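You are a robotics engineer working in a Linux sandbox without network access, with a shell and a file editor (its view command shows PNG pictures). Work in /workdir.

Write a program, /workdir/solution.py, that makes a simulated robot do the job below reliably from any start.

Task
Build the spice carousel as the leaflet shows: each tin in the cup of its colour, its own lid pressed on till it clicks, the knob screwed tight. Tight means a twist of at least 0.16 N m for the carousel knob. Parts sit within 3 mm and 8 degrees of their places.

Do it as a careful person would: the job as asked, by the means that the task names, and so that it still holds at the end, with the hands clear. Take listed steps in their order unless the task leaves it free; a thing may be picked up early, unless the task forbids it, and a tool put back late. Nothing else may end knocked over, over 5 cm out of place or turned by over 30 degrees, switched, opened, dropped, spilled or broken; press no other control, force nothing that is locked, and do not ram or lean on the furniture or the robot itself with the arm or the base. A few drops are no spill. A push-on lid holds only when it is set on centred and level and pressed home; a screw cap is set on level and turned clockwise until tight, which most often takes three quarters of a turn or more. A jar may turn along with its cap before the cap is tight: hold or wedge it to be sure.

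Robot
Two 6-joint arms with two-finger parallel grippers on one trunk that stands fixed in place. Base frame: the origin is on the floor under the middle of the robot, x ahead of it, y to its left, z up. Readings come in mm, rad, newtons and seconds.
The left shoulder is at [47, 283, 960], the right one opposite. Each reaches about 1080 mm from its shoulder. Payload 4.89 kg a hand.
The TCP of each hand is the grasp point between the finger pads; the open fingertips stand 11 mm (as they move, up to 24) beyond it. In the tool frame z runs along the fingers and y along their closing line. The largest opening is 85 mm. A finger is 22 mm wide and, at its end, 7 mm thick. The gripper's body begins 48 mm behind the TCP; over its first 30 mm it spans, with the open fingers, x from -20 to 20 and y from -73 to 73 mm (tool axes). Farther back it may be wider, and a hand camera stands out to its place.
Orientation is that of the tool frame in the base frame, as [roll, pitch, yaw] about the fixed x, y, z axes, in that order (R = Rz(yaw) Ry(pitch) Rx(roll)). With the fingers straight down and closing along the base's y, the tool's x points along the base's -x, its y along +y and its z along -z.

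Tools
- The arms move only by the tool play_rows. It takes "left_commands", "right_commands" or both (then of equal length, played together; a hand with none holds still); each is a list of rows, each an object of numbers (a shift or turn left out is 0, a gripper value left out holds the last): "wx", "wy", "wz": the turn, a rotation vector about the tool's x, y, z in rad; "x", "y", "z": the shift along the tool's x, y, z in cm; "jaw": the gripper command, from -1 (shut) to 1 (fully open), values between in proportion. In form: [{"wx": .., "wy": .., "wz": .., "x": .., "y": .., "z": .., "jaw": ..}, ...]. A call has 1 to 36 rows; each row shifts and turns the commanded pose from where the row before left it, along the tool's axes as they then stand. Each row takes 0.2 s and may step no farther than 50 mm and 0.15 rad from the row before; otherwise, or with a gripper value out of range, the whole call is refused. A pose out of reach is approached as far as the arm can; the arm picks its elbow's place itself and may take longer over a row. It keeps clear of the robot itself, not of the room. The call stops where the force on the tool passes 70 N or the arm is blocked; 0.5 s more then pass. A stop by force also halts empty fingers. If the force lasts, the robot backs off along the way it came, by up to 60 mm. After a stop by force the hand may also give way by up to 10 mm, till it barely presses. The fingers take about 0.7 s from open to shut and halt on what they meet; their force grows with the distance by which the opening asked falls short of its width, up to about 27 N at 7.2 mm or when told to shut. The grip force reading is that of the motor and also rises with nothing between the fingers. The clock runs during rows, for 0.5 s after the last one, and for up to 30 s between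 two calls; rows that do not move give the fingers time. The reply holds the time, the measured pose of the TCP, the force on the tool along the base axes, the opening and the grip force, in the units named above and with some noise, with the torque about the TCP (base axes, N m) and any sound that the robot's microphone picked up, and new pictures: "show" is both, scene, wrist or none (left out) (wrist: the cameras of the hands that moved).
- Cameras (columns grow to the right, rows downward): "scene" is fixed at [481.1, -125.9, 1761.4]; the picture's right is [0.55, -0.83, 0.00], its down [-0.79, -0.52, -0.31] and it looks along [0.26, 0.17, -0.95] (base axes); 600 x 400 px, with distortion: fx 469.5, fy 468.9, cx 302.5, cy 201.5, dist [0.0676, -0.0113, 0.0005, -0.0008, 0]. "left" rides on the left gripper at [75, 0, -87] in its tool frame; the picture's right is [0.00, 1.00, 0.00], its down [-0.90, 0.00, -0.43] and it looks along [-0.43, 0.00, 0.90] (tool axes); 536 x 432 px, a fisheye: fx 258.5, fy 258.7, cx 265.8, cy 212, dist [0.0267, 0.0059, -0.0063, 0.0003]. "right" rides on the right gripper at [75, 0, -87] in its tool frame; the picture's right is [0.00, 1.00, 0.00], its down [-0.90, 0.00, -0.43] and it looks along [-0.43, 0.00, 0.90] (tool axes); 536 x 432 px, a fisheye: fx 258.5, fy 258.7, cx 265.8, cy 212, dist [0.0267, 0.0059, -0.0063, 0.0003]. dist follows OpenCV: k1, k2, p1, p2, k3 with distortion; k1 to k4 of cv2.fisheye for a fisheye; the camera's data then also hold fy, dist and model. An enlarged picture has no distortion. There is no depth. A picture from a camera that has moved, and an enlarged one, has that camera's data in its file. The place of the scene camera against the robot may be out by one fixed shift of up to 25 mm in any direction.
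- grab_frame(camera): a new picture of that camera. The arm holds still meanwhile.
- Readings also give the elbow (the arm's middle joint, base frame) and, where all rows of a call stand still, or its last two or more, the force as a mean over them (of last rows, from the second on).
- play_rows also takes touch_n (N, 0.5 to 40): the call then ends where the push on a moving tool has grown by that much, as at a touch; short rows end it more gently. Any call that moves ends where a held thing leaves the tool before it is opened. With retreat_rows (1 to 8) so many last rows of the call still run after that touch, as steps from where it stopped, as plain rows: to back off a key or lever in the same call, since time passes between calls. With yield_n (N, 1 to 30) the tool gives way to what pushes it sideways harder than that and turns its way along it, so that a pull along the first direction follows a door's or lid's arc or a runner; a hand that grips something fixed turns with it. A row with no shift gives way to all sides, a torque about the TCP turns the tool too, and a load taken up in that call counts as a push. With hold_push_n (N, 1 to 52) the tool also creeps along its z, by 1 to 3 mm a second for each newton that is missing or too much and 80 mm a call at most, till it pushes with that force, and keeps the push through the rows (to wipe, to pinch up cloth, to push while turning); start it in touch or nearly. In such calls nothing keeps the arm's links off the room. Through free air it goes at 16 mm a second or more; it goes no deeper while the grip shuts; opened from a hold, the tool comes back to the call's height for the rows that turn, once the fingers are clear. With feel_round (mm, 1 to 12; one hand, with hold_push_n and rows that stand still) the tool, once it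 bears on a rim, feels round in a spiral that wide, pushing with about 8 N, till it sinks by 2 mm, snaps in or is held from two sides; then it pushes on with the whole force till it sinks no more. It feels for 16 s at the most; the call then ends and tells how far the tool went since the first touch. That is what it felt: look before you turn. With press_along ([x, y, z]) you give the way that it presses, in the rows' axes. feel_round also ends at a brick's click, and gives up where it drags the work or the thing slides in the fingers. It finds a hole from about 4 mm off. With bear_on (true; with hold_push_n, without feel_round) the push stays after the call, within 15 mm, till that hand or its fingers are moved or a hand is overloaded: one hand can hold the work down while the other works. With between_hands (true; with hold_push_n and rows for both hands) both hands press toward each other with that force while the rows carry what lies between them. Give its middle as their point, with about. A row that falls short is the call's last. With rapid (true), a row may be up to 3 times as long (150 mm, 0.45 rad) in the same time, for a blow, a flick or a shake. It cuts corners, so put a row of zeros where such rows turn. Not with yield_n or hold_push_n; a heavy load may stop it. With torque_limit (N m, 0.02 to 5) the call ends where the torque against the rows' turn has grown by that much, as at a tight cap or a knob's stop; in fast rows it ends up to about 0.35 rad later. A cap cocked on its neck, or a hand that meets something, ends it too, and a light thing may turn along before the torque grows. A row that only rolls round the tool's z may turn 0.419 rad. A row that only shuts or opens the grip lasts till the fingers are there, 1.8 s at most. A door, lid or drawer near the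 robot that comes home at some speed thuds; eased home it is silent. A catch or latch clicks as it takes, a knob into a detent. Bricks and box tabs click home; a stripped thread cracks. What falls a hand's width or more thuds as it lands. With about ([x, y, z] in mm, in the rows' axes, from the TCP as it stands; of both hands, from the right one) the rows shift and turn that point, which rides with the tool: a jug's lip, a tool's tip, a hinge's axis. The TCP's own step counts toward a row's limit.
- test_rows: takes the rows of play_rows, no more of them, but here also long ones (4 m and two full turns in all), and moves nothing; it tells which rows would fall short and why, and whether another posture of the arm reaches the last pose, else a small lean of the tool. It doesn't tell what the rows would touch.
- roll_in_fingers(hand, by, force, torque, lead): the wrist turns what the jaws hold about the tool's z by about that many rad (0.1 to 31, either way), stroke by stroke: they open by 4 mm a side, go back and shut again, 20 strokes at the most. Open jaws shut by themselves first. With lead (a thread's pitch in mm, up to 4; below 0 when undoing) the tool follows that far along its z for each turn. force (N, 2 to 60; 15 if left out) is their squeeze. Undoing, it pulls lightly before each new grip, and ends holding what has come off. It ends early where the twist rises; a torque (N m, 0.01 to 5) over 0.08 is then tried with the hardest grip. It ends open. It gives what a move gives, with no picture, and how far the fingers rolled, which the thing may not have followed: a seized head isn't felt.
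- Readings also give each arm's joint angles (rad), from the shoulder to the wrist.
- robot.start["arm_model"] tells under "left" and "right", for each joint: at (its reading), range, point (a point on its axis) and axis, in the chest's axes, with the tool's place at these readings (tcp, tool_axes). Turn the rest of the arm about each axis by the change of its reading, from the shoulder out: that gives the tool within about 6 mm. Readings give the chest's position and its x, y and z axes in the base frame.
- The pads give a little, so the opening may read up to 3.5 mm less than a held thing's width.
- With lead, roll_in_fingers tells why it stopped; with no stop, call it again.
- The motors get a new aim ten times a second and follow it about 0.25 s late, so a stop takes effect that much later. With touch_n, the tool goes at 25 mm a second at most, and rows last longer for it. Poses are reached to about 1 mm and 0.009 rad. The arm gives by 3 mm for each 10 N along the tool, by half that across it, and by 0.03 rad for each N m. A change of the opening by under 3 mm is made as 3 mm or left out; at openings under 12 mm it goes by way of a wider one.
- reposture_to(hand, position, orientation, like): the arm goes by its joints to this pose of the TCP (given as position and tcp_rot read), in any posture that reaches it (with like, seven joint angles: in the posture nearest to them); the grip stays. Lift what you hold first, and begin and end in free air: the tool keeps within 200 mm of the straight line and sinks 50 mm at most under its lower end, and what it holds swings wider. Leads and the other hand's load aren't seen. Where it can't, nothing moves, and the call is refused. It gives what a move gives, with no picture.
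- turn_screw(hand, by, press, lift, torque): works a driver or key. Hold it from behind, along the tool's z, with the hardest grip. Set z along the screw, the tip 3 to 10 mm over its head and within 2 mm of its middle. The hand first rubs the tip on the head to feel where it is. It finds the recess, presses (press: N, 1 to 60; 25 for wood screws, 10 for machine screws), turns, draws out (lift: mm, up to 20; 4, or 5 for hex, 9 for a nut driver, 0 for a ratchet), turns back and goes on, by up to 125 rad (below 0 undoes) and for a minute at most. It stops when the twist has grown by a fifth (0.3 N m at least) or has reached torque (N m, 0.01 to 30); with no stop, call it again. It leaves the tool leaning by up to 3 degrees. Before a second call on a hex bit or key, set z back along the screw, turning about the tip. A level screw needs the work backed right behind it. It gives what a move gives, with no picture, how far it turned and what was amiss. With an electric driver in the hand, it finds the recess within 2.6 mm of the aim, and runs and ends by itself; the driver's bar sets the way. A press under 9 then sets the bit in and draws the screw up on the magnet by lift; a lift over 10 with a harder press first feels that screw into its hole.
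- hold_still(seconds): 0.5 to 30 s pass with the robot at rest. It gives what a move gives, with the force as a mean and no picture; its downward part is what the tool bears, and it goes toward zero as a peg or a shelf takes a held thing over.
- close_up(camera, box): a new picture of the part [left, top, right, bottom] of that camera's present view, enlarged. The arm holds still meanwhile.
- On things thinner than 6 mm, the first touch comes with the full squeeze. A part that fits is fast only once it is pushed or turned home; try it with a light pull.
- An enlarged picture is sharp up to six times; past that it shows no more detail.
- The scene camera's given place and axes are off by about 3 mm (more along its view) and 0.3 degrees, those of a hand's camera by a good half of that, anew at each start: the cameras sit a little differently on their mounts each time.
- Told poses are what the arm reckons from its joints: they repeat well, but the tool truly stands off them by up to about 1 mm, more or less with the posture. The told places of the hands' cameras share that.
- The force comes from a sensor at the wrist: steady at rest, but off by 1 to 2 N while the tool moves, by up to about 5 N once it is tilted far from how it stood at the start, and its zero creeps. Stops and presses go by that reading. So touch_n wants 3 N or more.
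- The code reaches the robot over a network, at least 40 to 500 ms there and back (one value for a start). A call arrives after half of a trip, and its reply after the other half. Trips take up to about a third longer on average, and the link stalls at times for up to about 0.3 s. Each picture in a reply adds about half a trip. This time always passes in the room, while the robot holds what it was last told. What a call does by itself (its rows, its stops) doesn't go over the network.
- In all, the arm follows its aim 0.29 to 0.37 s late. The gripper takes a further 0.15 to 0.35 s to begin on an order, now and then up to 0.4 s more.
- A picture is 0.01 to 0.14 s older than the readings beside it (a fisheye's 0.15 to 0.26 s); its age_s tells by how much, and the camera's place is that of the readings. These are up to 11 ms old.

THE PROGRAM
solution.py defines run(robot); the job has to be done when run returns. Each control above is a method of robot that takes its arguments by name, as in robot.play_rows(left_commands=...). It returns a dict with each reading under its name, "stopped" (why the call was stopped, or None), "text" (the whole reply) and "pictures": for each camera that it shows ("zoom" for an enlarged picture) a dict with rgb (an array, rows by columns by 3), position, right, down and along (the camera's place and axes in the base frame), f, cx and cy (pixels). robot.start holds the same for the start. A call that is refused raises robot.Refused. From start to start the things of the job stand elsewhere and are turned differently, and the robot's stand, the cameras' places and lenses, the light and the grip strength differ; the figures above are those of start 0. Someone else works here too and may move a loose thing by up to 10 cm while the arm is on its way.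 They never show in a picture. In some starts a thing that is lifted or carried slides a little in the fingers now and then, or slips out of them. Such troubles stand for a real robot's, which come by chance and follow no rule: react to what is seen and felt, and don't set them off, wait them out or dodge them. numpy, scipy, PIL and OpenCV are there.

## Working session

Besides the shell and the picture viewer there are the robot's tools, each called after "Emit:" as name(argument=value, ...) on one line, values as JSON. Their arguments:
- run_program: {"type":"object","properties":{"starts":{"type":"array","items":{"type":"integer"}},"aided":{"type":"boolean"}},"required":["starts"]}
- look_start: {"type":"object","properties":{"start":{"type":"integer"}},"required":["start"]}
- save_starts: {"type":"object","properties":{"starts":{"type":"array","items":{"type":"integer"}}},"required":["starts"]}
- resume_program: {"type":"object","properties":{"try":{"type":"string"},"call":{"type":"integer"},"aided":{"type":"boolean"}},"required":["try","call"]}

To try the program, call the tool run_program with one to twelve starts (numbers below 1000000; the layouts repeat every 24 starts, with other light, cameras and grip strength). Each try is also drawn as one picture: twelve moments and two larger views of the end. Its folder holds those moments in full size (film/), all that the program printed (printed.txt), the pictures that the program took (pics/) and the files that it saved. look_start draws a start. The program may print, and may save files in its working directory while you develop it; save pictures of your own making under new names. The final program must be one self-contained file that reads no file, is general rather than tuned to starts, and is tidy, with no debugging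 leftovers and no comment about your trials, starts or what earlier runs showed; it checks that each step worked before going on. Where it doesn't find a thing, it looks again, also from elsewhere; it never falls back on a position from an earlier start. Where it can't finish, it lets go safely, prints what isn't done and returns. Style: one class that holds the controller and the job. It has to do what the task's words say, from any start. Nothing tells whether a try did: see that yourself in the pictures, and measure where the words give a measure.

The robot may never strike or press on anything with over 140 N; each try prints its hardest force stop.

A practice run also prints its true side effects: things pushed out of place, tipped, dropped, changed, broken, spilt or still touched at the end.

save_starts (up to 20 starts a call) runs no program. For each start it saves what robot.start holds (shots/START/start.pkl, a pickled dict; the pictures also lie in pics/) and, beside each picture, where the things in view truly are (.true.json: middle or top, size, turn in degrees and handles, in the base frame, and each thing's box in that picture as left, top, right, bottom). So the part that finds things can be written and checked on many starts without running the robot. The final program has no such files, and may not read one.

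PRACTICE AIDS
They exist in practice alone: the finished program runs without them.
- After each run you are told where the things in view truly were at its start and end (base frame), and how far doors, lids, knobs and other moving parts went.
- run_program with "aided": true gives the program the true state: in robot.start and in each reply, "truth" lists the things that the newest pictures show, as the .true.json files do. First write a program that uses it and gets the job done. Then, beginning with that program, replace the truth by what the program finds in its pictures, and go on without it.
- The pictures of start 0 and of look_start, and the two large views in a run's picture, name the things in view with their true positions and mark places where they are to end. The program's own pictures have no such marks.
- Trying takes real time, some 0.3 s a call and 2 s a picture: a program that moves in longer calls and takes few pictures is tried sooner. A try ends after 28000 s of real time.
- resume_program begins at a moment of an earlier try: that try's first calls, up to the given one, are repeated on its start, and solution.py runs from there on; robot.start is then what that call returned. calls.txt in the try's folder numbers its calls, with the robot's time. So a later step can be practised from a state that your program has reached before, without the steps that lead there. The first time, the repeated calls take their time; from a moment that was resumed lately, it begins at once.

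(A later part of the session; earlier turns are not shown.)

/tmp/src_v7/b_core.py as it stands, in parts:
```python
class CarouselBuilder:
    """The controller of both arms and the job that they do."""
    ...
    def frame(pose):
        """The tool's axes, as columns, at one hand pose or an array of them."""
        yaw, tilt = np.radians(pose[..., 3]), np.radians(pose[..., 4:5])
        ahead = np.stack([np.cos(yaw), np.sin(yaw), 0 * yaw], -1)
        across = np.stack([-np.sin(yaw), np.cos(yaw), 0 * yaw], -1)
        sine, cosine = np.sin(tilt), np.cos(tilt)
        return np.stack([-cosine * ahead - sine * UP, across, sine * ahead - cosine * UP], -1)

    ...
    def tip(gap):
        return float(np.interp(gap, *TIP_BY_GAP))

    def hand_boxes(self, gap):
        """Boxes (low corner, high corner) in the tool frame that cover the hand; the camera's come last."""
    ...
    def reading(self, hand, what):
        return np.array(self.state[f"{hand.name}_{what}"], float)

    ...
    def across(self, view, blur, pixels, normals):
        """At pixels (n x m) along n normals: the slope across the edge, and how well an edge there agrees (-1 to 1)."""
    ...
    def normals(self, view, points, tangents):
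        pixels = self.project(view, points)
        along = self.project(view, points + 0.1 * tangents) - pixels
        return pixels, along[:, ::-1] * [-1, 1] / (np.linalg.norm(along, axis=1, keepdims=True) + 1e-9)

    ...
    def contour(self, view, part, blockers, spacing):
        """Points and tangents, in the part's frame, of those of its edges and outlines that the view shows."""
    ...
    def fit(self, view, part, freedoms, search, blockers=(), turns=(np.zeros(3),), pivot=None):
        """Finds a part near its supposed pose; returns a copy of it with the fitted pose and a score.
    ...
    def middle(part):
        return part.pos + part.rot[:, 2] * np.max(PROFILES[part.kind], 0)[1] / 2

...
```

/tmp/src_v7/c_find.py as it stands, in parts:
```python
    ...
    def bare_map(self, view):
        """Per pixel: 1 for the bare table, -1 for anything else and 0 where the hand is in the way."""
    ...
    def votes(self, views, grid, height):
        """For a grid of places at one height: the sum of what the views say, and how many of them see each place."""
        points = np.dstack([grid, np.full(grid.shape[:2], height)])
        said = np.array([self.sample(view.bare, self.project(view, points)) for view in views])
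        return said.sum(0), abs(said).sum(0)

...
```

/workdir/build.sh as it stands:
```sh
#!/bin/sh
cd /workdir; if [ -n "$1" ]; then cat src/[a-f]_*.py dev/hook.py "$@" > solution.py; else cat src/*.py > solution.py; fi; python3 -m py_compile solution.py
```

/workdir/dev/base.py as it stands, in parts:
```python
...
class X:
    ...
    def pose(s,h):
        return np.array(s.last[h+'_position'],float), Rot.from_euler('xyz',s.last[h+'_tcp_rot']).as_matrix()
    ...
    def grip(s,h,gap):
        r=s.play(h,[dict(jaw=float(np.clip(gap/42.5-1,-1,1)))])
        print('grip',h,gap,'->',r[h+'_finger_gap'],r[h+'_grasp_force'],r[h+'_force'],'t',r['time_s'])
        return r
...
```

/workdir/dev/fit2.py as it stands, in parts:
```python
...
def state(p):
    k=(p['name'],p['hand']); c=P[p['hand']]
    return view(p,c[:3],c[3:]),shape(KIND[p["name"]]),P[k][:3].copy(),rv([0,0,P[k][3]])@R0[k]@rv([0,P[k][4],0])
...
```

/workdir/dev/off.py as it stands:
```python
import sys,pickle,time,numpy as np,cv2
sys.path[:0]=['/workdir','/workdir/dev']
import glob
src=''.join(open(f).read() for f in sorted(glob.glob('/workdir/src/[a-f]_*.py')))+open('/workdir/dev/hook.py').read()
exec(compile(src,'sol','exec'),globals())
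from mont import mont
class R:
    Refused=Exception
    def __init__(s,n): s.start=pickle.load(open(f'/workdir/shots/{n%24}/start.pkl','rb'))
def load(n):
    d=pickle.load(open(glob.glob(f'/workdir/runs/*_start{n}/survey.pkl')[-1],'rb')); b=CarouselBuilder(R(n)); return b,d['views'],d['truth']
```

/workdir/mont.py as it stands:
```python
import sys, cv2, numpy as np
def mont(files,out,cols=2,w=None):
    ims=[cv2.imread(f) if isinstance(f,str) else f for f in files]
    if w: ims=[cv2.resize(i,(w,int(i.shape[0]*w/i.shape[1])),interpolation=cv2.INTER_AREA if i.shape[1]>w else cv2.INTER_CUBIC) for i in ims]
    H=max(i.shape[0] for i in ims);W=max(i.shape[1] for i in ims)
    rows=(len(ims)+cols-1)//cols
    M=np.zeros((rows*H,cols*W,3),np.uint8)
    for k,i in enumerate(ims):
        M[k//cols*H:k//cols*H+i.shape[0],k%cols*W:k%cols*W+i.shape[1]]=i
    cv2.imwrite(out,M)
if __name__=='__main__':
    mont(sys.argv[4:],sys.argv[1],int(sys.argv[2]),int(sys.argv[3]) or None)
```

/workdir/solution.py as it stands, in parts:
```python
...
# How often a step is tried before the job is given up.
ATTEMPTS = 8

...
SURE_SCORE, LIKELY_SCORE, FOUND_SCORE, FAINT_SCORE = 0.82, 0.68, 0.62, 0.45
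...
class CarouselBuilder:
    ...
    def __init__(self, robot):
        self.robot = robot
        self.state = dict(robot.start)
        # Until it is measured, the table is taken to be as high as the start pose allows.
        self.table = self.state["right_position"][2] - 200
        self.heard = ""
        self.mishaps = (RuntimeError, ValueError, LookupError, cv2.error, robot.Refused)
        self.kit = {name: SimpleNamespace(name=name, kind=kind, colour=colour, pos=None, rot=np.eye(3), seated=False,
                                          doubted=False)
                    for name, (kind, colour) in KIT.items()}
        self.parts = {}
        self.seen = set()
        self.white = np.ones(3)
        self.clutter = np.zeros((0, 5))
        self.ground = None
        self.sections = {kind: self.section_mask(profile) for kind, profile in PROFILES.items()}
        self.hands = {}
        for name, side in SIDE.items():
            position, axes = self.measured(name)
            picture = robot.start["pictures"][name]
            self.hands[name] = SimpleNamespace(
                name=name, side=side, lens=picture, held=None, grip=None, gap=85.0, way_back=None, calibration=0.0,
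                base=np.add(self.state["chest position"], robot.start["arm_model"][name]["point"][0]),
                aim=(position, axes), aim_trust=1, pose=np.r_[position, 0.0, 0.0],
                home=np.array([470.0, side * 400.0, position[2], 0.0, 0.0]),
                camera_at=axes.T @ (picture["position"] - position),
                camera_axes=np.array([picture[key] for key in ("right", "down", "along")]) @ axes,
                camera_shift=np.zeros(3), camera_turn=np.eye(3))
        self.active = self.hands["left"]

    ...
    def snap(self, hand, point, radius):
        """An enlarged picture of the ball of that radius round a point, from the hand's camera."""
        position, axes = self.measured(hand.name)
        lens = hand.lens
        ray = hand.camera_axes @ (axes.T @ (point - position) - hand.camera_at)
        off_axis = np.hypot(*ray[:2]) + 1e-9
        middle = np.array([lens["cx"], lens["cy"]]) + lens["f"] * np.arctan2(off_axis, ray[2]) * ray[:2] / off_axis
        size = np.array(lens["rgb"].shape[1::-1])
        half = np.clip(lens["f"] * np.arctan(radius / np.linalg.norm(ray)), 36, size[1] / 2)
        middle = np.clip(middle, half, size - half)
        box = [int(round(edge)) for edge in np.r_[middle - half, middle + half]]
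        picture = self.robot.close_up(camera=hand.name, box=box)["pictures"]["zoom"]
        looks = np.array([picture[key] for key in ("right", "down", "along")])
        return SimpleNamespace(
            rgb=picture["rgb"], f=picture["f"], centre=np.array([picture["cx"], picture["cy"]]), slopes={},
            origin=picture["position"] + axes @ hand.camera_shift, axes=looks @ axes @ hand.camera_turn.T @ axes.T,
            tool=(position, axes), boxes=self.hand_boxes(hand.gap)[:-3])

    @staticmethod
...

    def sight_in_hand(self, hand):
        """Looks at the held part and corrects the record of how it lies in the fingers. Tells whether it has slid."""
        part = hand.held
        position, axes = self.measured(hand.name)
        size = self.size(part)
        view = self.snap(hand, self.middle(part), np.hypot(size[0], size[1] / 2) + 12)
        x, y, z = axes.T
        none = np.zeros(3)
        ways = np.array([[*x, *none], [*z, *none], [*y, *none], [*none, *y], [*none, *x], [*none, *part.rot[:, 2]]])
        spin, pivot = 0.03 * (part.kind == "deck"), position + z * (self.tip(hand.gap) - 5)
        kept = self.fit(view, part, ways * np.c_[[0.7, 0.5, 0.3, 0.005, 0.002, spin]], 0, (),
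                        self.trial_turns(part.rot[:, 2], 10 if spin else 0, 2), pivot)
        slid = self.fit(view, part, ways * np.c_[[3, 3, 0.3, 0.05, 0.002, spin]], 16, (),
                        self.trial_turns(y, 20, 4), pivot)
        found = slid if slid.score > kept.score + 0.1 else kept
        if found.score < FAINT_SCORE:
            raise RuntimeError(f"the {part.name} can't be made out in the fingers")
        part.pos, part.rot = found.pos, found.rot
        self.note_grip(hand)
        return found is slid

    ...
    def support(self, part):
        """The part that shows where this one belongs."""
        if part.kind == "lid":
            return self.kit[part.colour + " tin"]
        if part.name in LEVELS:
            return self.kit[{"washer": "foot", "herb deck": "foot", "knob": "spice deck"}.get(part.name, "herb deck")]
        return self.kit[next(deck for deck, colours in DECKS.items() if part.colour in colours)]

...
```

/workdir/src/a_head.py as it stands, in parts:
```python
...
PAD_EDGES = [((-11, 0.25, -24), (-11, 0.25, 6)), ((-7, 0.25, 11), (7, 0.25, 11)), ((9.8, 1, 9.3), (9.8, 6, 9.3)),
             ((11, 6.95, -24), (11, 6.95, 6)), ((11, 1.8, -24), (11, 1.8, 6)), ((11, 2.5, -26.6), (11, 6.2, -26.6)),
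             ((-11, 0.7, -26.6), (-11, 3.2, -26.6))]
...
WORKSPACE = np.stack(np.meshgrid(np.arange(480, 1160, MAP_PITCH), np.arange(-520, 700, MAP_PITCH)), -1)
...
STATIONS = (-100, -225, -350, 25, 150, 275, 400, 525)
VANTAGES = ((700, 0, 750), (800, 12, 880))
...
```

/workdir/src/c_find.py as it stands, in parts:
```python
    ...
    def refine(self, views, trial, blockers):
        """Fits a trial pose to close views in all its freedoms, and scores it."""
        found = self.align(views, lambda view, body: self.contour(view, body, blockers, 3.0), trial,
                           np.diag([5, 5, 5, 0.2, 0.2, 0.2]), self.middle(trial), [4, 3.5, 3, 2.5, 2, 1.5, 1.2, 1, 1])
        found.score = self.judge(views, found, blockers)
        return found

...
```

```bash
cd /workdir; cp /tmp/final_v6.py solution.py; d=$(ls -d runs/*_start200 | tail -1); echo $d; grep -E "cal |fit " $d/log.txt | cut -c1-200; ls $d | grep pkl | tr '\n' ' '
```

```text
runs/039_start200
  cal right 0.95 [-1.   2.9 -0.5]
  cal left 0.94 [-0.8 -0.  -2. ]
  fit 29 foot d=[0.9 0.4 0.6] rot=[0. 0. 0.] sc=1.05 mid=[866.9 -13.6 816.2] true=[868.0, -13.0, 816.0] tilt=0
  fit 35 foot (held) d=[ 0.  -0.1  0.6] rot=[0.1 0.1 0. ] sc=1.03 mid=[786.1 -46.2 885.9] true=[787.0, -46.0, 886.0] tilt=0
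  fit 35 foot (held) d=[-0.4  0.1  1.6] rot=[0.5 0.8 0. ] sc=1.02 mid=[786.7 -46.5 886.9] true=[787.0, -46.0, 886.0] tilt=0
  fit 41 foot d=[-0.1 -0.1  0.6] rot=[0. 0. 0.] sc=1.10 mid=[785.4 -45.8 816.2] true=[786.0, -45.0, 816.0] tilt=0
  fit 45 washer d=[ 1.1 -0.1  0.6] rot=[0. 0. 0.] sc=1.05 mid=[653.1 -53.1 744.7] true=[653.0, -53.0, 744.0] tilt=0
  fit 51 foot d=[0.5 0.3 0.3] rot=[0. 0. 0.] sc=1.07 mid=[785.9 -45.4 815.9] true=[786.0, -45.0, 816.0] tilt=0
  fit 52 washer (held) d=[0.1 0.  0.6] rot=[-0.  0. -0.] sc=1.04 mid=[793.7 -92.3 915.5] true=[794.0, -92.0, 915.0] tilt=0
  fit 52 washer (held) d=[0.  0.  0.6] rot=[-0.   0.1 -0. ] sc=1.04 mid=[793.6 -92.3 915.5] true=[794.0, -92.0, 915.0] tilt=0
  fit 54 washer (held) d=[0.  0.2 0.5] rot=[-0.  0. -0.] sc=1.05 mid=[785.7 -44.9 903.8] true=[785.0, -45.0, 903.0] tilt=1
  fit 54 washer (held) d=[0.2 0.3 0.5] rot=[-0.  -0.1 -0. ] sc=1.06 mid=[785.9 -44.8 903.7] true=[785.0, -45.0, 903.0] tilt=1
  fit 60 washer d=[-1.6  0.5  0.6] rot=[0. 0. 0.] sc=0.99 mid=[784.3 -45.  762.7] true=[785.0, -45.0, 762.0] tilt=0
  fit 63 herb deck d=[2.9 0.2 0.2] rot=[ 0.   0.  -1.4] sc=0.99 mid=[ 894.9 -218.8  754.8] true=[895.0, -219.0, 755.0] tilt=0
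  fit 69 foot d=[-0.2  0.2 -0. ] rot=[0. 0. 0.] sc=0.98 mid=[785.8 -45.2 815.6] true=[786.0, -45.0, 816.0] tilt=0
  fit 70 herb deck (held) d=[-0.  -0.2 -0. ] rot=[-0.  -0.  -0.3] sc=0.87 mid=[ 750.7 -139.5  924.8] true=[751.0, -140.0, 925.0] tilt=0
  fit 70 herb deck (held) d=[ 0.  -0.2 -0. ] rot=[-0.  -0.  -0.3] sc=0.87 mid=[ 750.7 -139.5  924.8] true=[751.0, -140.0, 925.0] tilt=0
  fit 72 herb deck (held) d=[0.4 0.1 0.4] rot=[ 0. -0. -0.] sc=0.90 mid=[785.7 -45.  913.4] true=[785.0, -45.0, 913.0] tilt=0
  fit 72 herb deck (held) d=[0.5 0.  0.4] rot=[-0.  -0.1 -0. ] sc=0.90 mid=[785.8 -45.1 913.4] true=[785.0, -45.0, 913.0] tilt=0
  fit 78 herb deck d=[-0.6 -0.1  0.3] rot=[0.  0.  0.4] sc=1.00 mid=[785.2 -45.3 781.9] true=[785.0, -45.0, 782.0] tilt=0
  fit 81 purple tin d=[-0.3 -1.3  0.1] rot=[0. 0. 0.] sc=0.97 mid=[ 719.7 -181.3  765.5] true=[721.0, -180.0, 766.0] tilt=0
  fit 87 herb deck d=[-2.3 -1.   0.2] rot=[ 0.   0.  -0.1] sc=1.04 mid=[783.5 -46.3 781.8] true=[785.0, -45.0, 782.0] tilt=0
  fit 88 purple tin (held) d=[-0.4  0.4  0.2] rot=[-0.1  0.  -0. ] sc=0.92 mid=[740.7  25.2 935.1] true=[742.0, 26.0, 935.0] tilt=0
  fit 88 purple tin (held) d=[-0.5  0.3  0.3] rot=[-0.2  0.1 -0. ] sc=0.91 mid=[740.6  25.1 935.2] true=[742.0, 26.0, 935.0] tilt=0
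  fit 90 purple tin (held) d=[-0.2  0.2  0.1] rot=[-0.1  0.1 -0. ] sc=0.93 mid=[787.1  -4.2 819.3] true=[789.0, -3.0, 820.0] tilt=0
  fit 90 purple tin (held) d=[-0.3  0.   0.2] rot=[-0.4  0.2 -0. ] sc=0.91 mid=[787.1  -4.3 819.4] true=[789.0, -3.0, 820.0] tilt=0
  fit 96 herb deck d=[0.3 0.6 0.6] rot=[0.  0.  0.1] sc=0.96 mid=[783.7 -45.7 782.2] true=[785.0, -45.0, 782.0] tilt=2
  fit 97 purple tin d=[-0.   1.1 -1. ] rot=[0. 0. 0.] sc=1.09 mid=[787.8  -2.8 797.5] true=[789.0, -3.0, 798.0] tilt=2
  fit 101 green tin d=[1.6 0.8 1. ] rot=[0. 0. 0.] sc=1.08 mid=[725.6 157.8 764.6] true=[726.0, 158.0, 764.0] tilt=0
  fit 107 herb deck d=[1.2 0.4 0.6] rot=[0.  0.  0.3] sc=0.97 mid=[784.9 -45.3 782.2] true=[785.0, -45.0, 782.0] tilt=2
  fit 108 green tin (held) d=[0.7 0.1 0.3] rot=[ 0. -0.  0.] sc=0.64 mid=[745.  -10.  933.2] true=[746.0, -10.0, 933.0] tilt=0
  fit 108 green tin (held) d=[ 3.9  0.  -6.4] rot=[-0.   4.2  0. ] sc=0.78 mid=[750.  -10.1 926.4] true=[746.0, -10.0, 933.0] tilt=0
  fit 110 green tin (held) d=[-0.1 -0.1 -0. ] rot=[ 0. -0.  0.] sc=0.88 mid=[747.2 -62.1 816.6] true=[743.0, -62.0, 823.0] tilt=4
  fit 110 green tin (held) d=[-4.  -0.2  7.9] rot=[ 0.  -3.8 -0. ] sc=1.06 mid=[741.7 -62.2 824.4] true=[743.0, -62.0, 823.0] tilt=4
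  fit 112 green tin (held) d=[-0.3 -0.  -0.3] rot=[ 0. -0.  0.] sc=1.01 mid=[746.8 -62.6 817. ] true=[748.0, -62.0, 816.0] tilt=0
  fit 112 green tin (held) d=[ -1.5   0.  -14.5] rot=[-0.  14.4  0.1] sc=0.72 mid=[751.5 -62.6 802. ] true=[748.0, -62.0, 816.0] tilt=0
  fit 118 herb deck d=[ 0.3 -0.6  0.2] rot=[0.  0.  0.2] sc=1.02 mid=[785.2 -45.9 781.8] true=[786.0, -45.0, 782.0] tilt=0
  fit 119 green tin d=[0.6 0.5 1.4] rot=[0. 0. 0.] sc=1.09 mid=[747.7 -63.1 798. ] true=[748.0, -63.0, 797.0] tilt=0
  fit 123 teal tin d=[1.1 0.7 0.6] rot=[0. 0. 0.] sc=1.04 mid=[ 738.1 -326.3  766.1] true=[737.0, -326.0, 766.0] tilt=0
  fit 129 herb deck d=[-0.9 -1.6  0.1] rot=[0.  0.  0.2] sc=1.02 mid=[784.2 -47.5 781.7] true=[786.0, -45.0, 782.0] tilt=0
  fit 130 teal tin (held) d=[-0.1 -0.7 -0.4] rot=[-0.  0.  0.] sc=0.37 mid=[766.9 -90.1 935.8] true=[768.0, -90.0, 937.0] tilt=0
  fit 130 teal tin (held) d=[ 0.1 -2.4  0.5] rot=[-0.2 -0.   0. ] sc=0.57 mid=[767.1 -91.7 936.6] true=[768.0, -90.0, 937.0] tilt=0
  fit 132 teal tin (held) d=[-0.7 -0.5  0. ] rot=[-0. -0.  0.] sc=0.87 mid=[818.7 -72.1 820.5] true=[820.0, -70.0, 821.0] tilt=0
  fit 132 teal tin (held) d=[-0.7 -0.4 -0.1] rot=[-0. -0.  0.] sc=0.88 mid=[818.7 -72.1 820.4] true=[820.0, -70.0, 821.0] tilt=0
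  fit 138 herb deck d=[0.3 0.1 0.3] rot=[0.  0.  0.2] sc=1.03 mid=[784.5 -47.3 781.9] true=[786.0, -45.0, 782.0] tilt=0
  fit 139 teal tin d=[-0.3 -0.3  0.5] rot=[0. 0. 0.] sc=1.06 mid=[818.7 -71.5 799. ] true=[820.0, -69.0, 799.0] tilt=0
cal11.pkl cal3.pkl ck_foot.pkl ck_green_tin.pkl ck_herb_deck.pkl ck_purple_tin.pkl ck_teal_tin.pkl ck_washer.pkl hand108.pkl hand110.pkl hand112.pkl hand130.pkl hand132.pkl hand35.pkl hand52.pkl hand54.pkl hand70.pkl hand72.pkl hand88.pkl hand90.pkl survey26.pkl 
```

```bash
cd /workdir && cat > dev/t18.py <<'EOF'
from off import *
D='runs/039_start200/'
def mk(snap):
    b=CarouselBuilder(R(200)); vars(b).update(snap); return b
def draw(b,v,pts,tan,name):
    px,nm=b.normals(v,pts,tan); a=b.across(v,1.0,px[:,None],nm)[1][:,0]
    im=np.ascontiguousarray((255*(v.rgb[...,::-1]/255.)**.5).astype(np.uint8)); im=cv2.resize(im,None,fx=1.45,fy=1.45)
    for u,s in zip(px,a): cv2.circle(im,tuple(np.round(u*1.45).astype(int).tolist()),1,(0,255,0) if s>.5 else (0,255,255) if s>.2 else (0,0,255),-1)
    return cv2.resize(im,(780,780))
ims=[]
v,s,hn=pickle.load(open(D+'cal3.pkl','rb')); b=mk(s); h=b.hands[hn]
pos,ax=v.tool
print('turn',np.degrees(Rotation.from_matrix(h.camera_turn).as_rotvec()).round(2),'shift',h.camera_shift.round(2),'gap',b.reading(h,'finger_gap'))
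v.origin=v.origin+ax@h.camera_shift; v.axes=v.axes@ax@h.camera_turn.T@ax.T
ends=(np.array(PAD_EDGES)+[0,b.reading(h,'finger_gap')/2,0]); ends=np.concatenate([ends,ends*[1,-1,1]])
local=np.linspace(ends[:,0],ends[:,1],14).reshape(-1,3); d=np.tile(ends[:,1]-ends[:,0],(14,1)); d/=np.linalg.norm(d,axis=1,keepdims=True)
ims.append(draw(b,v,local@ax.T+pos,d@ax.T,''))
for n in (52,54,70,72,88,90,130,132,35,108):
    v,s,hn,T=pickle.load(open(D+f'hand{n}.pkl','rb')); b=mk(pickle.loads(s)); h=b.hands[hn]; p=h.held; pos,ax=v.tool; x,y,z=ax.T; none=np.zeros(3)
    ways=np.array([[*x,*none],[*y,*none],[*z,*none],[*none,*y],[*none,*x],[*none,*p.rot[:,2]]])
    piv=pos+z*(b.tip(h.gap)-5)
    q=b.fit(v,p,ways*np.c_[[1,2,1,0.01,0.03,0]],3,(),pivot=piv)
    print(n,hn,p.name,'grip',h.grip[0].round(1),'free fit',round(q.score,2),'mid in tool',((b.middle(q)-pos)@ax).round(1),'true',((np.array(T[p.name]['centre'])-pos)@ax).round(1),'axis',np.degrees(q.rot[:,2]@ax).round(1)[:2],'gap',h.gap)
    if n==130:
        L,Dd=b.contour(v,p,[],2.0); ims.append(draw(b,v,L@p.rot.T+p.pos,Dd@p.rot.T,''))
cv2.imwrite('/tmp/t18.png',np.hstack(ims))
EOF
python3 dev/t18.py; uptime
```

```text
turn [ 0.01 -0.03 -0.07] shift [-0.98  2.92 -0.47] gap 85.2
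52 right washer grip [11.  -0.  25.3] free fit 1.04 mid in tool [ 7.7 -0.  21.2] true [ 7.6  0.3 22.1] axis [-37.    0.3] gap 31.6
54 right washer grip [10.5  0.  24.9] free fit 1.06 mid in tool [ 7.4  0.3 20.9] true [ 8.3  0.3 21.2] axis [-37.    0.3] gap 31.6
70 right herb deck grip [24.1  0.  40.1] free fit 0.87 mid in tool [14.4 -0.2 28.7] true [13.9 -0.5 28.8] axis [-36.8   0. ] gap 25.2
72 right herb deck grip [24.  -0.2 40.2] free fit 0.9 mid in tool [13.8  0.1 28.6] true [14.7 -0.2 28.5] axis [-36.8  -0. ] gap 25.2
88 right purple tin grip [ 0.  -0.  54.8] free fit 0.94 mid in tool [-0.1  0.7 28.7] true [-1.5 -0.2 28.8] axis [-0.2  0.1] gap 46.8
90 right purple tin grip [-0.1  0.5 54.6] free fit 0.93 mid in tool [-0.2  1.  28.5] true [-2.3 -0.2 27.9] axis [-0.4 -0.2] gap 46.8
130 right teal tin grip [ 5.  -0.  55.8] free fit 0.94 mid in tool [ 3.6  1.7 29.5] true [ 2.2 -0.8 29.3] axis [-8.  -0.2] gap 46.8
132 right teal tin grip [ 7.2  0.7 55. ] free fit 0.95 mid in tool [ 3.7  2.  29.3] true [ 2.1 -0.5 29.1] axis [-8.2 -0.4] gap 46.8
35 left foot grip [ 30.5   0.  133.1] free fit 1.06 mid in tool [ 9.  -0.2 59.7] true [ 8.5  0.5 59.7] axis [-16.   -0.1] gap 12.0
108 left green tin grip [ 4.4  0.  43.1] free fit 1.02 mid in tool [-0.2  0.2 18.2] true [-0.6  0.1 19.5] axis [-8.3 -0.2] gap 42.8
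 04:34:53 up 19:50,  0 users,  load average: 0.15, 0.09, 0.06
```

View /tmp/t18.png

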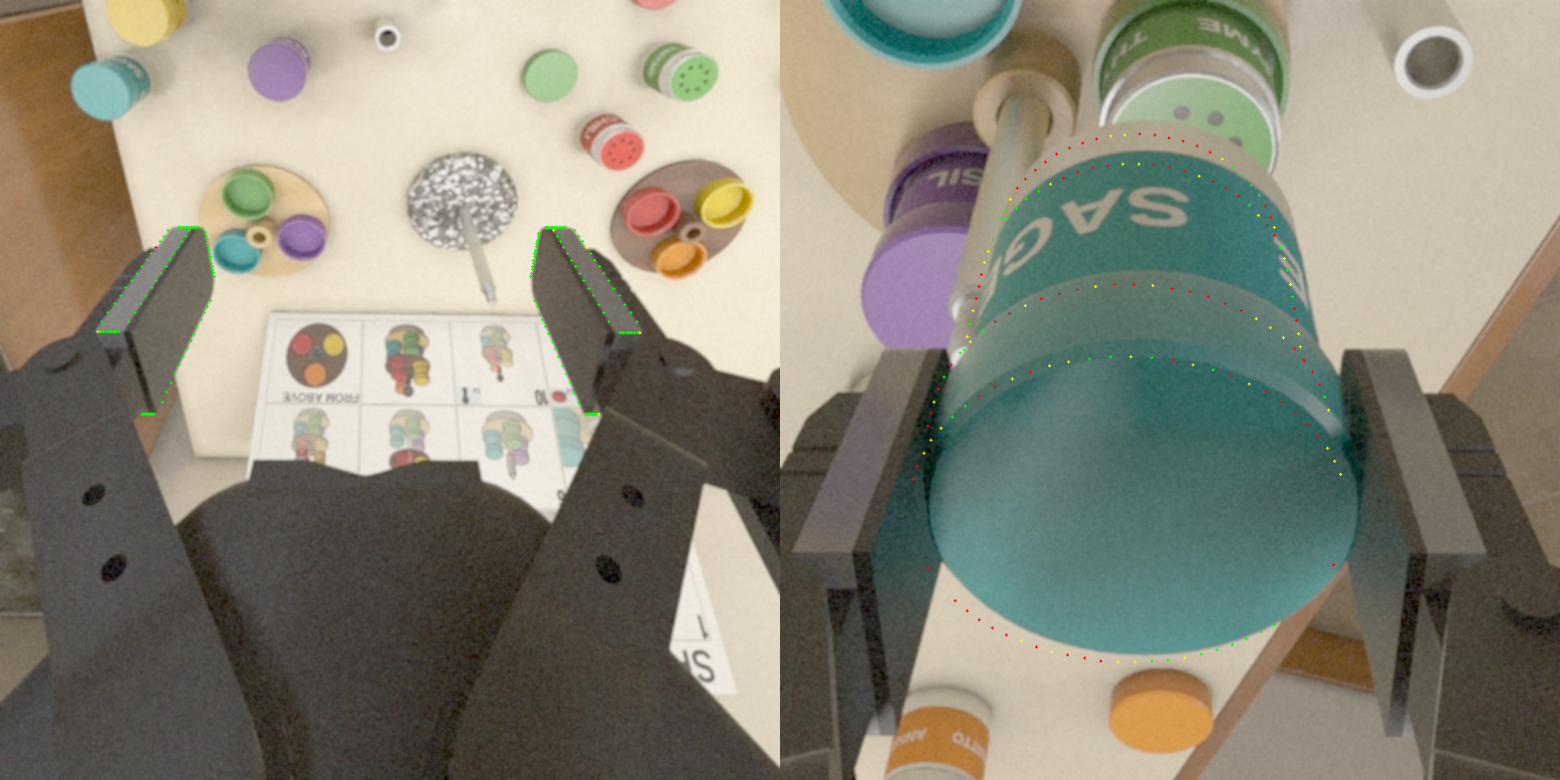

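```bash
cd /workdir && cat > dev/t19.py <<'EOF'
from off import *
D='runs/039_start200/'
for n in (52,54,70,72,88,90,130,132,35,108,110,112):
    v,s,hn,T=pickle.load(open(D+f'hand{n}.pkl','rb')); s=pickle.loads(s); h=s['hands'][hn]; pos,ax=v.tool
    print(n,hn,h.pose.round(0),'cam-tool minus nominal',((v.origin-pos)@ax-h.camera_at-h.camera_shift).round(2),'right.y',np.degrees(v.axes[0]@ax).round(2)[[0,2]],'c',v.centre.round(1),round(v.f),'F',s['state'][hn+'_force'])
EOF
python3 dev/t19.py; grep -A14 "fit 123" runs/039_start200/log.txt | cut -c1-220
```

```text
52 right [786. -94. 936.  10.  40.] cam-tool minus nominal [-0.31 -0.27  0.64] right.y [0.08 0.06] c [256.9 141.5] 1180 F [-0.7, 0.1, -0.6]
54 right [778. -47. 924.  10.  40.] cam-tool minus nominal [-0.55 -0.1  -0.19] right.y [0.1  0.02] c [254.4 137.9] 1169 F [-0.6, 0.0, -0.3]
70 right [ 744. -138.  956.  -20.   40.] cam-tool minus nominal [-0.49 -0.2   0.81] right.y [0.06 0.15] c [261.5 248.3] 379 F [1.0, -1.2, -2.4]
72 right [779. -43. 945. -20.  40.] cam-tool minus nominal [-0.98 -0.19  0.65] right.y [0.08 0.05] c [262.6 248.4] 378 F [1.0, -1.0, -2.1]
88 right [742.  24. 964.  60.   0.] cam-tool minus nominal [1.17 0.59 0.15] right.y [-0.04  0.03] c [260.2 161.3] 746 F [-0.2, -0.7, -0.7]
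90 right [788.  -5. 848.  60.   0.] cam-tool minus nominal [ 0.94  0.62 -0.15] right.y [ 0.04 -0.01] c [256.9 159.4] 745 F [-0.2, -0.1, -0.4]
130 right [768. -92. 966. 110.   8.] cam-tool minus nominal [ 1.2   1.64 -0.19] right.y [-0.08  0.06] c [260.3 172.6] 750 F [-0.7, -0.5, -0.8]
132 right [820. -72. 849. 110.   8.] cam-tool minus nominal [0.95 1.49 0.04] right.y [ 0.02 -0.07] c [255.3 181.1] 746 F [-0.6, 0.3, -0.4]
35 left [780. -43. 946. -30.  16.] cam-tool minus nominal [0.61 0.1  0.07] right.y [-0.1   0.01] c [268.5 280.2] 354 F [0.3, -0.2, -5.6]
108 left [742. -10. 953.   0.   8.] cam-tool minus nominal [ 0.17  0.28 -0.05] right.y [-0.08 -0.08] c [268.8 126.8] 720 F [0.2, 0.1, -1.2]
110 left [738. -63. 843.   0.  12.] cam-tool minus nominal [ 0.48 -0.04 -0.19] right.y [-0.07 -0.06] c [269.  120.6] 774 F [0.3, 0.2, -0.7]
112 left [744. -63. 835.   0.   8.] cam-tool minus nominal [ 0.83 -0.03  0.17] right.y [-0.11 -0.05] c [268.8 115.8] 716 F [0.1, -0.2, -0.8]
  fit 123 teal tin d=[1.1 0.7 0.6] rot=[0. 0. 0.] sc=1.04 mid=[ 738.1 -326.3  766.1] true=[737.0, -326.0, 766.0] tilt=0
  #124 294.9 play r n=2  p=[737.4, -323.5, 827.2] F=[0.4, -0.5, -0.6] T=[0.05, 0.05, 0.03] gap=70.8  | 
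  #125 297.5 play r n=8 {'touch_n': 7.0} p=[737.2, -323.4, 795.3] F=[0.5, -0.7, -0.7] T=[0.08, 0.07, 0.03] gap=70.8  | 
  #126 300.0 play r n=1  p=[737.2, -323.4, 795.6] F=[0.2, -0.6, -0.3] T=[0.07, 0.04, 0.04] gap=46.8  | 
  #127 302.9 play r n=9  p=[737.4, -323.6, 865.3] F=[0.4, -0.6, -1.7] T=[0.05, 0.05, 0.02] gap=46.8  | 
  #128 309.6 play r n=28  p=[768.0, -92.1, 966.3] F=[-0.7, -0.5, -0.8] T=[0.07, -0.11, 0.0] gap=46.8  | 
  fit 129 herb deck d=[-0.9 -1.6  0.1] rot=[0.  0.  0.2] sc=1.02 mid=[784.2 -47.5 781.7] true=[786.0, -45.0, 782.0] tilt=0
  fit 130 teal tin (held) d=[-0.1 -0.7 -0.4] rot=[-0.  0.  0.] sc=0.37 mid=[766.9 -90.1 935.8] true=[768.0, -90.0, 937.0] tilt=0
  fit 130 teal tin (held) d=[ 0.1 -2.4  0.5] rot=[-0.2 -0.   0. ] sc=0.57 mid=[767.1 -91.7 936.6] true=[768.0, -90.0, 937.0] tilt=0
  #131 314.6 play r n=8  p=[820.3, -72.3, 850.1] F=[-0.6, 0.3, -0.4] T=[-0.05, -0.08, 0.02] gap=46.8  | 
  fit 132 teal tin (held) d=[-0.7 -0.5  0. ] rot=[-0. -0.  0.] sc=0.87 mid=[818.7 -72.1 820.5] true=[820.0, -70.0, 821.0] tilt=0
  fit 132 teal tin (held) d=[-0.7 -0.4 -0.1] rot=[-0. -0.  0.] sc=0.88 mid=[818.7 -72.1 820.4] true=[820.0, -70.0, 821.0] tilt=0
  #133 316.9 play r n=2  p=[820.3, -71.2, 849.7] F=[-0.7, 0.1, -0.1] T=[-0.01, -0.09, 0.0] gap=46.8  | 
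  #134 319.0 play r n=5 {'touch_n': 7.0} p=[820.3, -71.1, 831.9] F=[-0.7, 0.0, -0.3] T=[-0.03, -0.1, 0.01] gap=46.8  | 
  #135 321.3 play r n=6 {'touch_n': 5.0} p=[820.3, -71.6, 828.3] F=[-1.1, 0.2, 3.7] T=[-0.05, -0.01, 0.01] gap=46.8  | 
```

```bash
cd /workdir && cat > dev/t20.py <<'EOF'
from off import *
np.set_printoptions(suppress=True,linewidth=200)
D='runs/039_start200/'
def solve(rows,tag):
    A=np.vstack([np.c_[ax,np.eye(3)] for d,ax in rows]); y=np.concatenate([d for d,ax in rows])
    A=np.vstack([A,np.c_[np.zeros((3,3)),np.eye(3)*.03]]); y=np.r_[y,0,0,0]
    x=np.linalg.lstsq(A,y,rcond=None)[0]; r=(y-A@x)[:-3].reshape(-1,3)
    print(tag,len(rows),'at',x[:3].round(2),'bias',x[3:].round(2),'res rms',r.std(0).round(2),'max',abs(r).max(0).round(2)); return r
rows={'left':[],'right':[]}
for n in (52,54,70,72,88,90,130,132,35,108,110,112):
    v,s,hn,T=pickle.load(open(D+f'hand{n}.pkl','rb')); s=pickle.loads(s); h=s['hands'][hn]; pos,ax=v.tool
    rows[hn].append((v.origin-ax@h.camera_shift-pos,ax))
for hn in rows:
    print(hn,'start camera_at',s['hands'][hn].camera_at.round(2)); print(solve(rows[hn],hn).round(2))
for n in range(24):
    b=CarouselBuilder(R(n)); print(n,[h.camera_at.round(1).tolist() for h in b.hands.values()],(np.array(b.state['chest position'])).round(1))
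print(b.robot.start['text'][:1500])
EOF
python3 dev/t20.py; grep -h "close_up\|zoom" -m3 runs/00*/printed.txt | head -5
```

```text
left start camera_at [ 75.3    0.37 -86.1 ]
left 4 at [ 75.73   0.43 -86.71] bias [ 0.04  0.01 -0.62] res rms [0.22 0.13 0.16] max [0.32 0.21 0.22]
[[ 0.    0.   -0.08]
 [ 0.31  0.21  0.1 ]
 [ 0.01 -0.11  0.2 ]
 [-0.32 -0.1  -0.22]]
right start camera_at [ 75.    -1.02 -88.4 ]
right 8 at [ 75.03   0.06 -87.34] bias [-0.05 -1.25  0.94] res rms [0.13 0.13 0.27] max [0.27 0.23 0.41]
[[ 0.27 -0.08 -0.4 ]
 [-0.09  0.04  0.41]
 [-0.17 -0.03 -0.39]
 [ 0.09 -0.12  0.03]
 [-0.09  0.02 -0.02]
 [-0.01  0.23  0.28]
 [-0.02 -0.19  0.14]
 [ 0.03  0.12 -0.05]]
0 [[75.2, 0.5, -86.3], [75.7, -0.5, -88.2]] [ -0.2   0.1 960. ]
1 [[75.2, 0.3, -86.3], [75.3, -1.1, -88.3]] [  0.   -0.2 960.1]
2 [[75.0, -0.2, -86.1], [74.9, 1.0, -88.3]] [ -0.1   0.1 960. ]
3 [[75.7, 0.3, -86.0], [74.5, -0.9, -88.1]] [  0.1   0.1 960.2]
4 [[75.1, 0.7, -86.2], [76.3, -0.3, -88.2]] [  0.1   0.  959.9]
5 [[74.8, -0.3, -86.1], [74.9, 0.9, -88.0]] [ -0.1   0.  960. ]
6 [[75.5, 0.1, -86.3], [74.5, -0.9, -88.4]] [  0.    0.1 959.9]
7 [[75.0, -0.2, -86.3], [74.4, 0.7, -88.3]] [  0.   -0.  959.9]
8 [[75.3, -0.1, -86.2], [74.0, -0.1, -88.4]] [ -0.2  -0.  960. ]
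9 [[76.2, -0.6, -85.9], [74.1, -0.1, -88.5]] [ -0.    0.1 959.9]
10 [[75.0, -0.4, -86.6], [74.2, -0.0, -87.9]] [  0.2  -0.2 960. ]
11 [[74.7, 0.2, -86.1], [75.9, 0.8, -88.0]] [  0.   -0.1 959.9]
{'stopped': None, 'text': '5.67 times; it has an f, cx and cy of its own', '5.67 times; it has an f, cx and cy of its own': '', 'truth': [{'name': 'carousel foot', 'centre': [836.0, 12.0, 816.0], 'size': [112.0, 112.0, 152.0], 'yaw': -63.0, 'tilt': 0, 'foot_top_z': [740.0, 892.0]}, {'name': 'thrust washer', 'centre': [767.0, -80.0, 744.0], 'size': [32.0, 32.0, 9.0], 'yaw': 124.0, 'tilt': 0, 'foot_top_z': [740.0, 749.0]}, {'name': 'spacer tube', 'centre': [587.0, -71.0, 765.0], 'size': [20.0, 20.0, 50.0], 'yaw': -125.0, 'tilt': 0, 'foot_top_z': [740.0, 790.0]}, {'name': 'herb deck', 'centre': [864.0, -204.0, 755.0], 'size': [138.0, 138.0, 30.0], 'yaw': -139.0, 'tilt': 0, 'foot_top_z': [740.0, 770.0]}, {'name': 'thyme tin', 'centre': [782.0, 363.0, 764.0], 'size': [43.0, 43.0, 48.0], 'yaw': -147.0, 'tilt': 0, 'foot_top_z': [740.0, 788.0]}, {'name': 'sage tin', 'centre': [625.0, 6.0, 766.0], 'size': [47.0, 47.0, 52.0], 'yaw': -45.0, 'tilt': 0, 'foot_top_z': [740.0, 792.0]}, {'name': 'basil tin', 'centre': [681.0, -73.0, 766.0], 'size': [47.0, 47.0, 52.0], 'yaw': -126.0, 'tilt': 0, 'foot_top_z': [740.0, 792.0]}, {'name': 'spice deck', 'centre': [867.0, 238.0, 755.0], 'size': [138.0, 138.0, 30.0], 'yaw': -70.0, 'tilt': 0, 'foot_top_z': [740.0, 770.0]}, {'name': 'chili tin', 'centre': [721.0, 154.0, 764.0], 'size': [43.0, 43.0, 48.0], 'yaw': 87.0, 'tilt': 0, 'foot_top_z': [740.0, 788.0]}, {'name': 'annatto tin', 'centre': [676.0, 403.0, 764.0], 'size': [43.0, 43.0, 48.0], 'yaw': 84.0, 'tilt': 0, 'foot_top_z': [740.0, 788.0]}, {'name': 'mustard tin', 'centre': [696.0, -203.0, 766.0], 'size':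 [47.0, 47.0, 52.0], 'yaw': 144.0, 'tilt': 0, 'foot_top_z': [740.0, 792.0]}, {'name': 'green tin lid', 'centre': [645.0, 126.0, 746.0], 'size': [47.0, 47.0, 13.0], 'yaw': -141.0, 'tilt': 0, 'foot_top_z': [740.0, 753.0]}, {'name': 'red tin lid', 'centre': [654.0, 289.0, 746.0], 'size': [47.0, 47.0, 13.0], 'yaw': -61.0, 'tilt': 0, 'foot_top_z': [740.0, 753.0]}, {'name': 'orange tin lid', 'centre': [585.0, 172.0, 746.0], 'size': [47.0, 47.0, 13.0], 'yaw': -133.0, 'tilt': 0, 'foot_top_z': [740.0, 753.0]}, {'name': 'carousel knob', 'centre': [628.0, -140.0, 754.0], 'size': [32.0, 32.0, 64.0], 'yaw': -107.0, 'tilt': 83, 'foot_top_z': [734.0, 774.0]}, {'name': 'thumb nut', 'centre': [665.0, 490.0, 751.0], 'size': [27.0, 27.0, 22.0], 'yaw': -91.0, 'tilt': 0, 'foot_top_z': [740.0, 762.0]}], 'pictures': {'zoom': {'position': array([ 481.1, -125.9, 1761.4]), 'right': array([ 0.5506, -0.8348,  0.    ]), 'down': array([-0.7941, -0.5237, -0.3084]), 'along': array([ 0.2574,  0.1698, -0.9513]), 'f': 2661.3, 'cx': 1099.6, 'cy': 572.7, 'age_s': 0.04, 'rgb': (396, 600, 3)}}}Traceback (most recent call last):
  File "/workdir/dev/t20.py", line 16, in <module>
    b=CarouselBuilder(R(n)); print(n,[h.camera_at.round(1).tolist() for h in b.hands.values()],(np.array(b.state['chest position'])).round(1))
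                      ~^^^
  File "/workdir/dev/off.py", line 9, in __init__
    def __init__(s,n): s.start=pickle.load(open(f'/workdir/shots/{n%24}/start.pkl','rb'))
                                           ~~~~^^^^^^^^^^^^^^^^^^^^^^^^^^^^^^^^^^^^^^^^^
FileNotFoundError: [Errno 2] No such file or directory: '/workdir/shots/12/start.pkl'
```

```bash
cd /workdir && cat > dev/t21.py <<'EOF'
from off import *
import json
np.set_printoptions(suppress=True,linewidth=200)
res=[]
for f in sorted(glob.glob('runs/0[23]*/fallen*.pkl'))[-40:]:
    d=pickle.load(open(f,'rb'))
    for place,V in d['close']:
        if len(V)<3: continue
        A=np.vstack([np.c_[v.tool[1],np.eye(3)] for v in V]); y=np.concatenate([v.origin-v.tool[0] for v in V])
        x=np.linalg.lstsq(A,y,rcond=1e-3)[0]; res.append(abs(y-A@x).max())
print('close views',len(res),np.percentile(res,[50,90,100]).round(2))
res=[]
for f in sorted(glob.glob('runs/0[23]*/survey*.pkl'))[-30:]:
    V=pickle.load(open(f,'rb'))['views']
    for S in (V[:3],V[3:]):
        o=np.array([(v.origin-v.tool[0])@v.tool[1] for v in S]); res.append(abs(o-np.median(o,0)).max())
print('survey views',len(res),np.percentile(res,[50,90,100]).round(2))
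for n in (202,200,196,203,201,199):
    b=CarouselBuilder(R(0)); P=sorted(glob.glob(f'runs/038_start{n}/pics/0[0-2]*_zoom.png')); V=[]
    for p in P:
        j=json.load(open(p.replace('.png','.json')))
        if j['f']>330: continue
        k=len(V)
        if k>=8: break
        x,tilt,_=VANTAGES[k%2]; pose=np.array([x,STATIONS[k],1070,0,tilt]); ax=b.frame(pose)
        v=SimpleNamespace(rgb=cv2.imread(p)[...,::-1].copy(),f=j['f'],centre=np.array([j['cx'],j['cy']]),slopes={},origin=np.array(j['position']),axes=np.array([j[k] for k in('right','down','along')]),tool=(pose[:3],ax),boxes=b.hand_boxes(85)[:-3])
        if np.linalg.norm(v.origin-pose[:3]-ax@[75,0,-87])>8: continue
        v.bare=b.bare_map(v); V.append(v)
    def ag(h):
        t,c=b.votes(V,WORKSPACE[::2,::2],h); return (t**2-c).sum()/(c**2-c).sum()
    H=np.arange(710,770,5); print(n,len(V),H[np.argmax([ag(h) for h in H])],np.round([ag(h) for h in H],3))
EOF
python3 dev/t21.py; sed -n 18,34p runs/038_start202/calls.txt | tr '\n' ';'
```

```text
close views 101 [0.22 0.34 0.61]
survey views 60 [0.39 0.59 0.94]
202 8 745 [0.654 0.687 0.722 0.756 0.788 0.814 0.825 0.829 0.81  0.789 0.769 0.744]
200 8 740 [0.678 0.717 0.751 0.788 0.824 0.856 0.873 0.873 0.858 0.834 0.804 0.773]
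196 8 745 [0.7   0.729 0.764 0.798 0.828 0.856 0.882 0.887 0.878 0.862 0.839 0.814]
203 8 745 [0.688 0.72  0.755 0.788 0.824 0.853 0.87  0.877 0.863 0.845 0.821 0.798]
201 8 745 [0.688 0.719 0.752 0.781 0.813 0.841 0.859 0.866 0.857 0.837 0.818 0.791]
199 8 745 [0.631 0.667 0.703 0.737 0.774 0.812 0.838 0.853 0.846 0.825 0.802 0.771]
18 28.6 s close_up;19 31.2 s play_rows;20 31.5 s close_up;21 34.3 s play_rows;22 37.4 s play_rows;23 39.4 s play_rows;24 42.4 s play_rows;25 44.4 s play_rows;26 48.0 s play_rows;27 52.1 s play_rows;28 52.5 s close_up;29 55.0 s play_rows;30 55.3 s close_up;31 57.9 s play_rows;32 58.1 s close_up;33 60.5 s play_rows;34 63.6 s play_rows;
```

```bash
cd /workdir && cp -r src /tmp/src_v8 && grep -ln "def snap\|def sight_in_hand\|def update_support\|self.heard = \"\"\|def sight(" src/*.py && python3 - <<'EOF'
import glob
def sub(a,b):
    hits=[f for f in glob.glob('src/*.py') if a in open(f).read()]
    assert len(hits)==1 and open(hits[0]).read().count(a)==1,(a,hits)
    s=open(hits[0]).read(); open(hits[0],'w').write(s.replace(a,b))
sub('ATTEMPTS = 8','ATTEMPTS = 6')
sub('''        return SimpleNamespace(
            rgb=picture["rgb"], f=picture["f"], centre=np.array([picture["cx"], picture["cy"]]), slopes={},
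            origin=picture["position"] + axes @ hand.camera_shift, axes=looks @ axes @ hand.camera_turn.T @ axes.T,
            tool=(position, axes), boxes=self.hand_boxes(hand.gap)[:-3])
''','''        # The camera's place is reckoned from the tool's reading, so that seeing and moving share the same errors.
        return SimpleNamespace(
            rgb=picture["rgb"], f=picture["f"], centre=np.array([picture["cx"], picture["cy"]]), slopes={},
            origin=position + axes @ (hand.camera_at + hand.camera_shift),
            axes=looks @ axes @ hand.camera_turn.T @ axes.T, tool=(position, axes),
            boxes=self.hand_boxes(hand.gap)[:-3])
''')
sub('''        self.heard = ""
        self.mishaps''','''        self.heard = ""
        self.complaints = Counter()
        self.mishaps''')
sub('''    def sight_in_hand(self, hand):
''','''    def vet(self, found, complaint):
        """Raises the complaint at a poor fit. If it keeps coming back the view is to blame, and less is asked."""
        if found.score < FAINT_SCORE * 0.8 ** max(self.complaints[complaint] - 1, 0):
            self.complaints[complaint] += 1
            raise RuntimeError(complaint)

    def sight_in_hand(self, hand):
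''')
sub('''        if found.score < FAINT_SCORE:
            raise RuntimeError(f"the {part.name} can't be made out in the fingers")
''','''        self.vet(found, f"the {part.name} can't be made out in the fingers")
''')
sub('''        if found.score < FAINT_SCORE:
            raise RuntimeError(f"the {support.name} is not where it was left")
''','''        self.vet(found, f"the {support.name} is not where it was left")
''')
EOF
./build.sh && diff /tmp/final_v6.py solution.py; awk 'length>120' solution.py | wc -l
cat > dev/t22.py <<'EOF'
from off import *
D='runs/039_start200/'
for n in (52,54,70,72,88,90,130,132,35,108,110,112):
    out=[]
    for fix in (0,1):
        v,s,hn,T=pickle.load(open(D+f'hand{n}.pkl','rb')); b=CarouselBuilder(R(200)); vars(b).update(pickle.loads(s)); h=b.hands[hn]; p=h.held; pos,ax=v.tool
        if fix: v.origin=pos+ax@(h.camera_at+h.camera_shift)
        b.snap=lambda *a:v; sc=[]; f=b.fit
        def fit(*a,**k):
            q=f(*a,**k); sc.append(round(float(q.score),2)); return q
        b.fit=fit; slid=b.sight_in_hand(h)
        out.append((sc,slid,(b.middle(p)-T[p.name]['centre']).round(1).tolist()))
    print(n,p.name,*out)
EOF
python3 dev/t22.py
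```

```text
src/b_core.py
src/e_handle.py
src/f_job.py
58c58
< ATTEMPTS = 8
---
> ATTEMPTS = 6
109a110
>         self.complaints = Counter()
279a281
>         # The camera's place is reckoned from the tool's reading, so that seeing and moving share the same errors.
282,283c284,286
<             origin=picture["position"] + axes @ hand.camera_shift, axes=looks @ axes @ hand.camera_turn.T @ axes.T,
<             tool=(position, axes), boxes=self.hand_boxes(hand.gap)[:-3])
---
>             origin=position + axes @ (hand.camera_at + hand.camera_shift),
>             axes=looks @ axes @ hand.camera_turn.T @ axes.T, tool=(position, axes),
>             boxes=self.hand_boxes(hand.gap)[:-3])
1220a1224,1229
>     def vet(self, found, complaint):
>         """Raises the complaint at a poor fit. If it keeps coming back the view is to blame, and less is asked."""
>         if found.score < FAINT_SCORE * 0.8 ** max(self.complaints[complaint] - 1, 0):
>             self.complaints[complaint] += 1
>             raise RuntimeError(complaint)
> 
1236,1237c1245
<         if found.score < FAINT_SCORE:
<             raise RuntimeError(f"the {part.name} can't be made out in the fingers")
---
>         self.vet(found, f"the {part.name} can't be made out in the fingers")
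1346,1347c1354
<         if found.score < FAINT_SCORE:
<             raise RuntimeError(f"the {support.name} is not where it was left")
---
>         self.vet(found, f"the {support.name} is not where it was left")
0
52 washer ([1.04, 1.04], False, [-0.3, -0.3, 0.5]) ([1.06, 1.06], False, [-0.5, -0.1, 0.6])
54 washer ([1.05, 1.06], False, [0.7, 0.1, 0.8]) ([1.05, 1.06], False, [0.4, 0.1, 0.3])
70 herb deck ([0.87, 0.87], False, [-0.3, 0.5, -0.2]) ([0.88, 0.88], False, [-0.9, 0.9, -0.0])
72 herb deck ([0.9, 0.9], False, [0.7, -0.0, 0.4]) ([0.91, 0.9], False, [-0.1, 0.4, 0.2])
88 purple tin ([0.92, 0.91], False, [-1.3, -0.8, 0.1]) ([0.94, 0.92], False, [-0.4, -0.1, 0.3])
90 purple tin ([0.93, 0.91], False, [-1.9, -1.2, -0.7]) ([0.93, 0.92], False, [-1.1, -0.8, -0.6])
130 teal tin ([0.37, 0.57], True, [-0.9, -1.7, -0.4]) ([0.92, 0.92], False, [-0.7, -0.3, -0.6])
132 teal tin ([0.87, 0.88], False, [-1.3, -2.1, -0.5]) ([0.97, 0.97], False, [-0.7, -1.1, -0.2])
35 foot ([1.03, 1.02], False, [-0.9, -0.2, -0.1]) ([0.91, 1.05], True, [-0.4, -0.5, 0.3])
108 green tin ([0.64, 0.78], True, [4.0, -0.1, -6.6]) ([0.46, 0.78], True, [4.2, -0.2, -6.6])
110 green tin ([0.88, 1.06], True, [-1.3, -0.2, 1.4]) ([0.88, 1.05], True, [-0.8, -0.1, 1.3])
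112 green tin ([1.01, 0.72], False, [-1.2, -0.6, 1.0]) ([1.03, 0.73], False, [-0.5, -0.6, 1.3])
```

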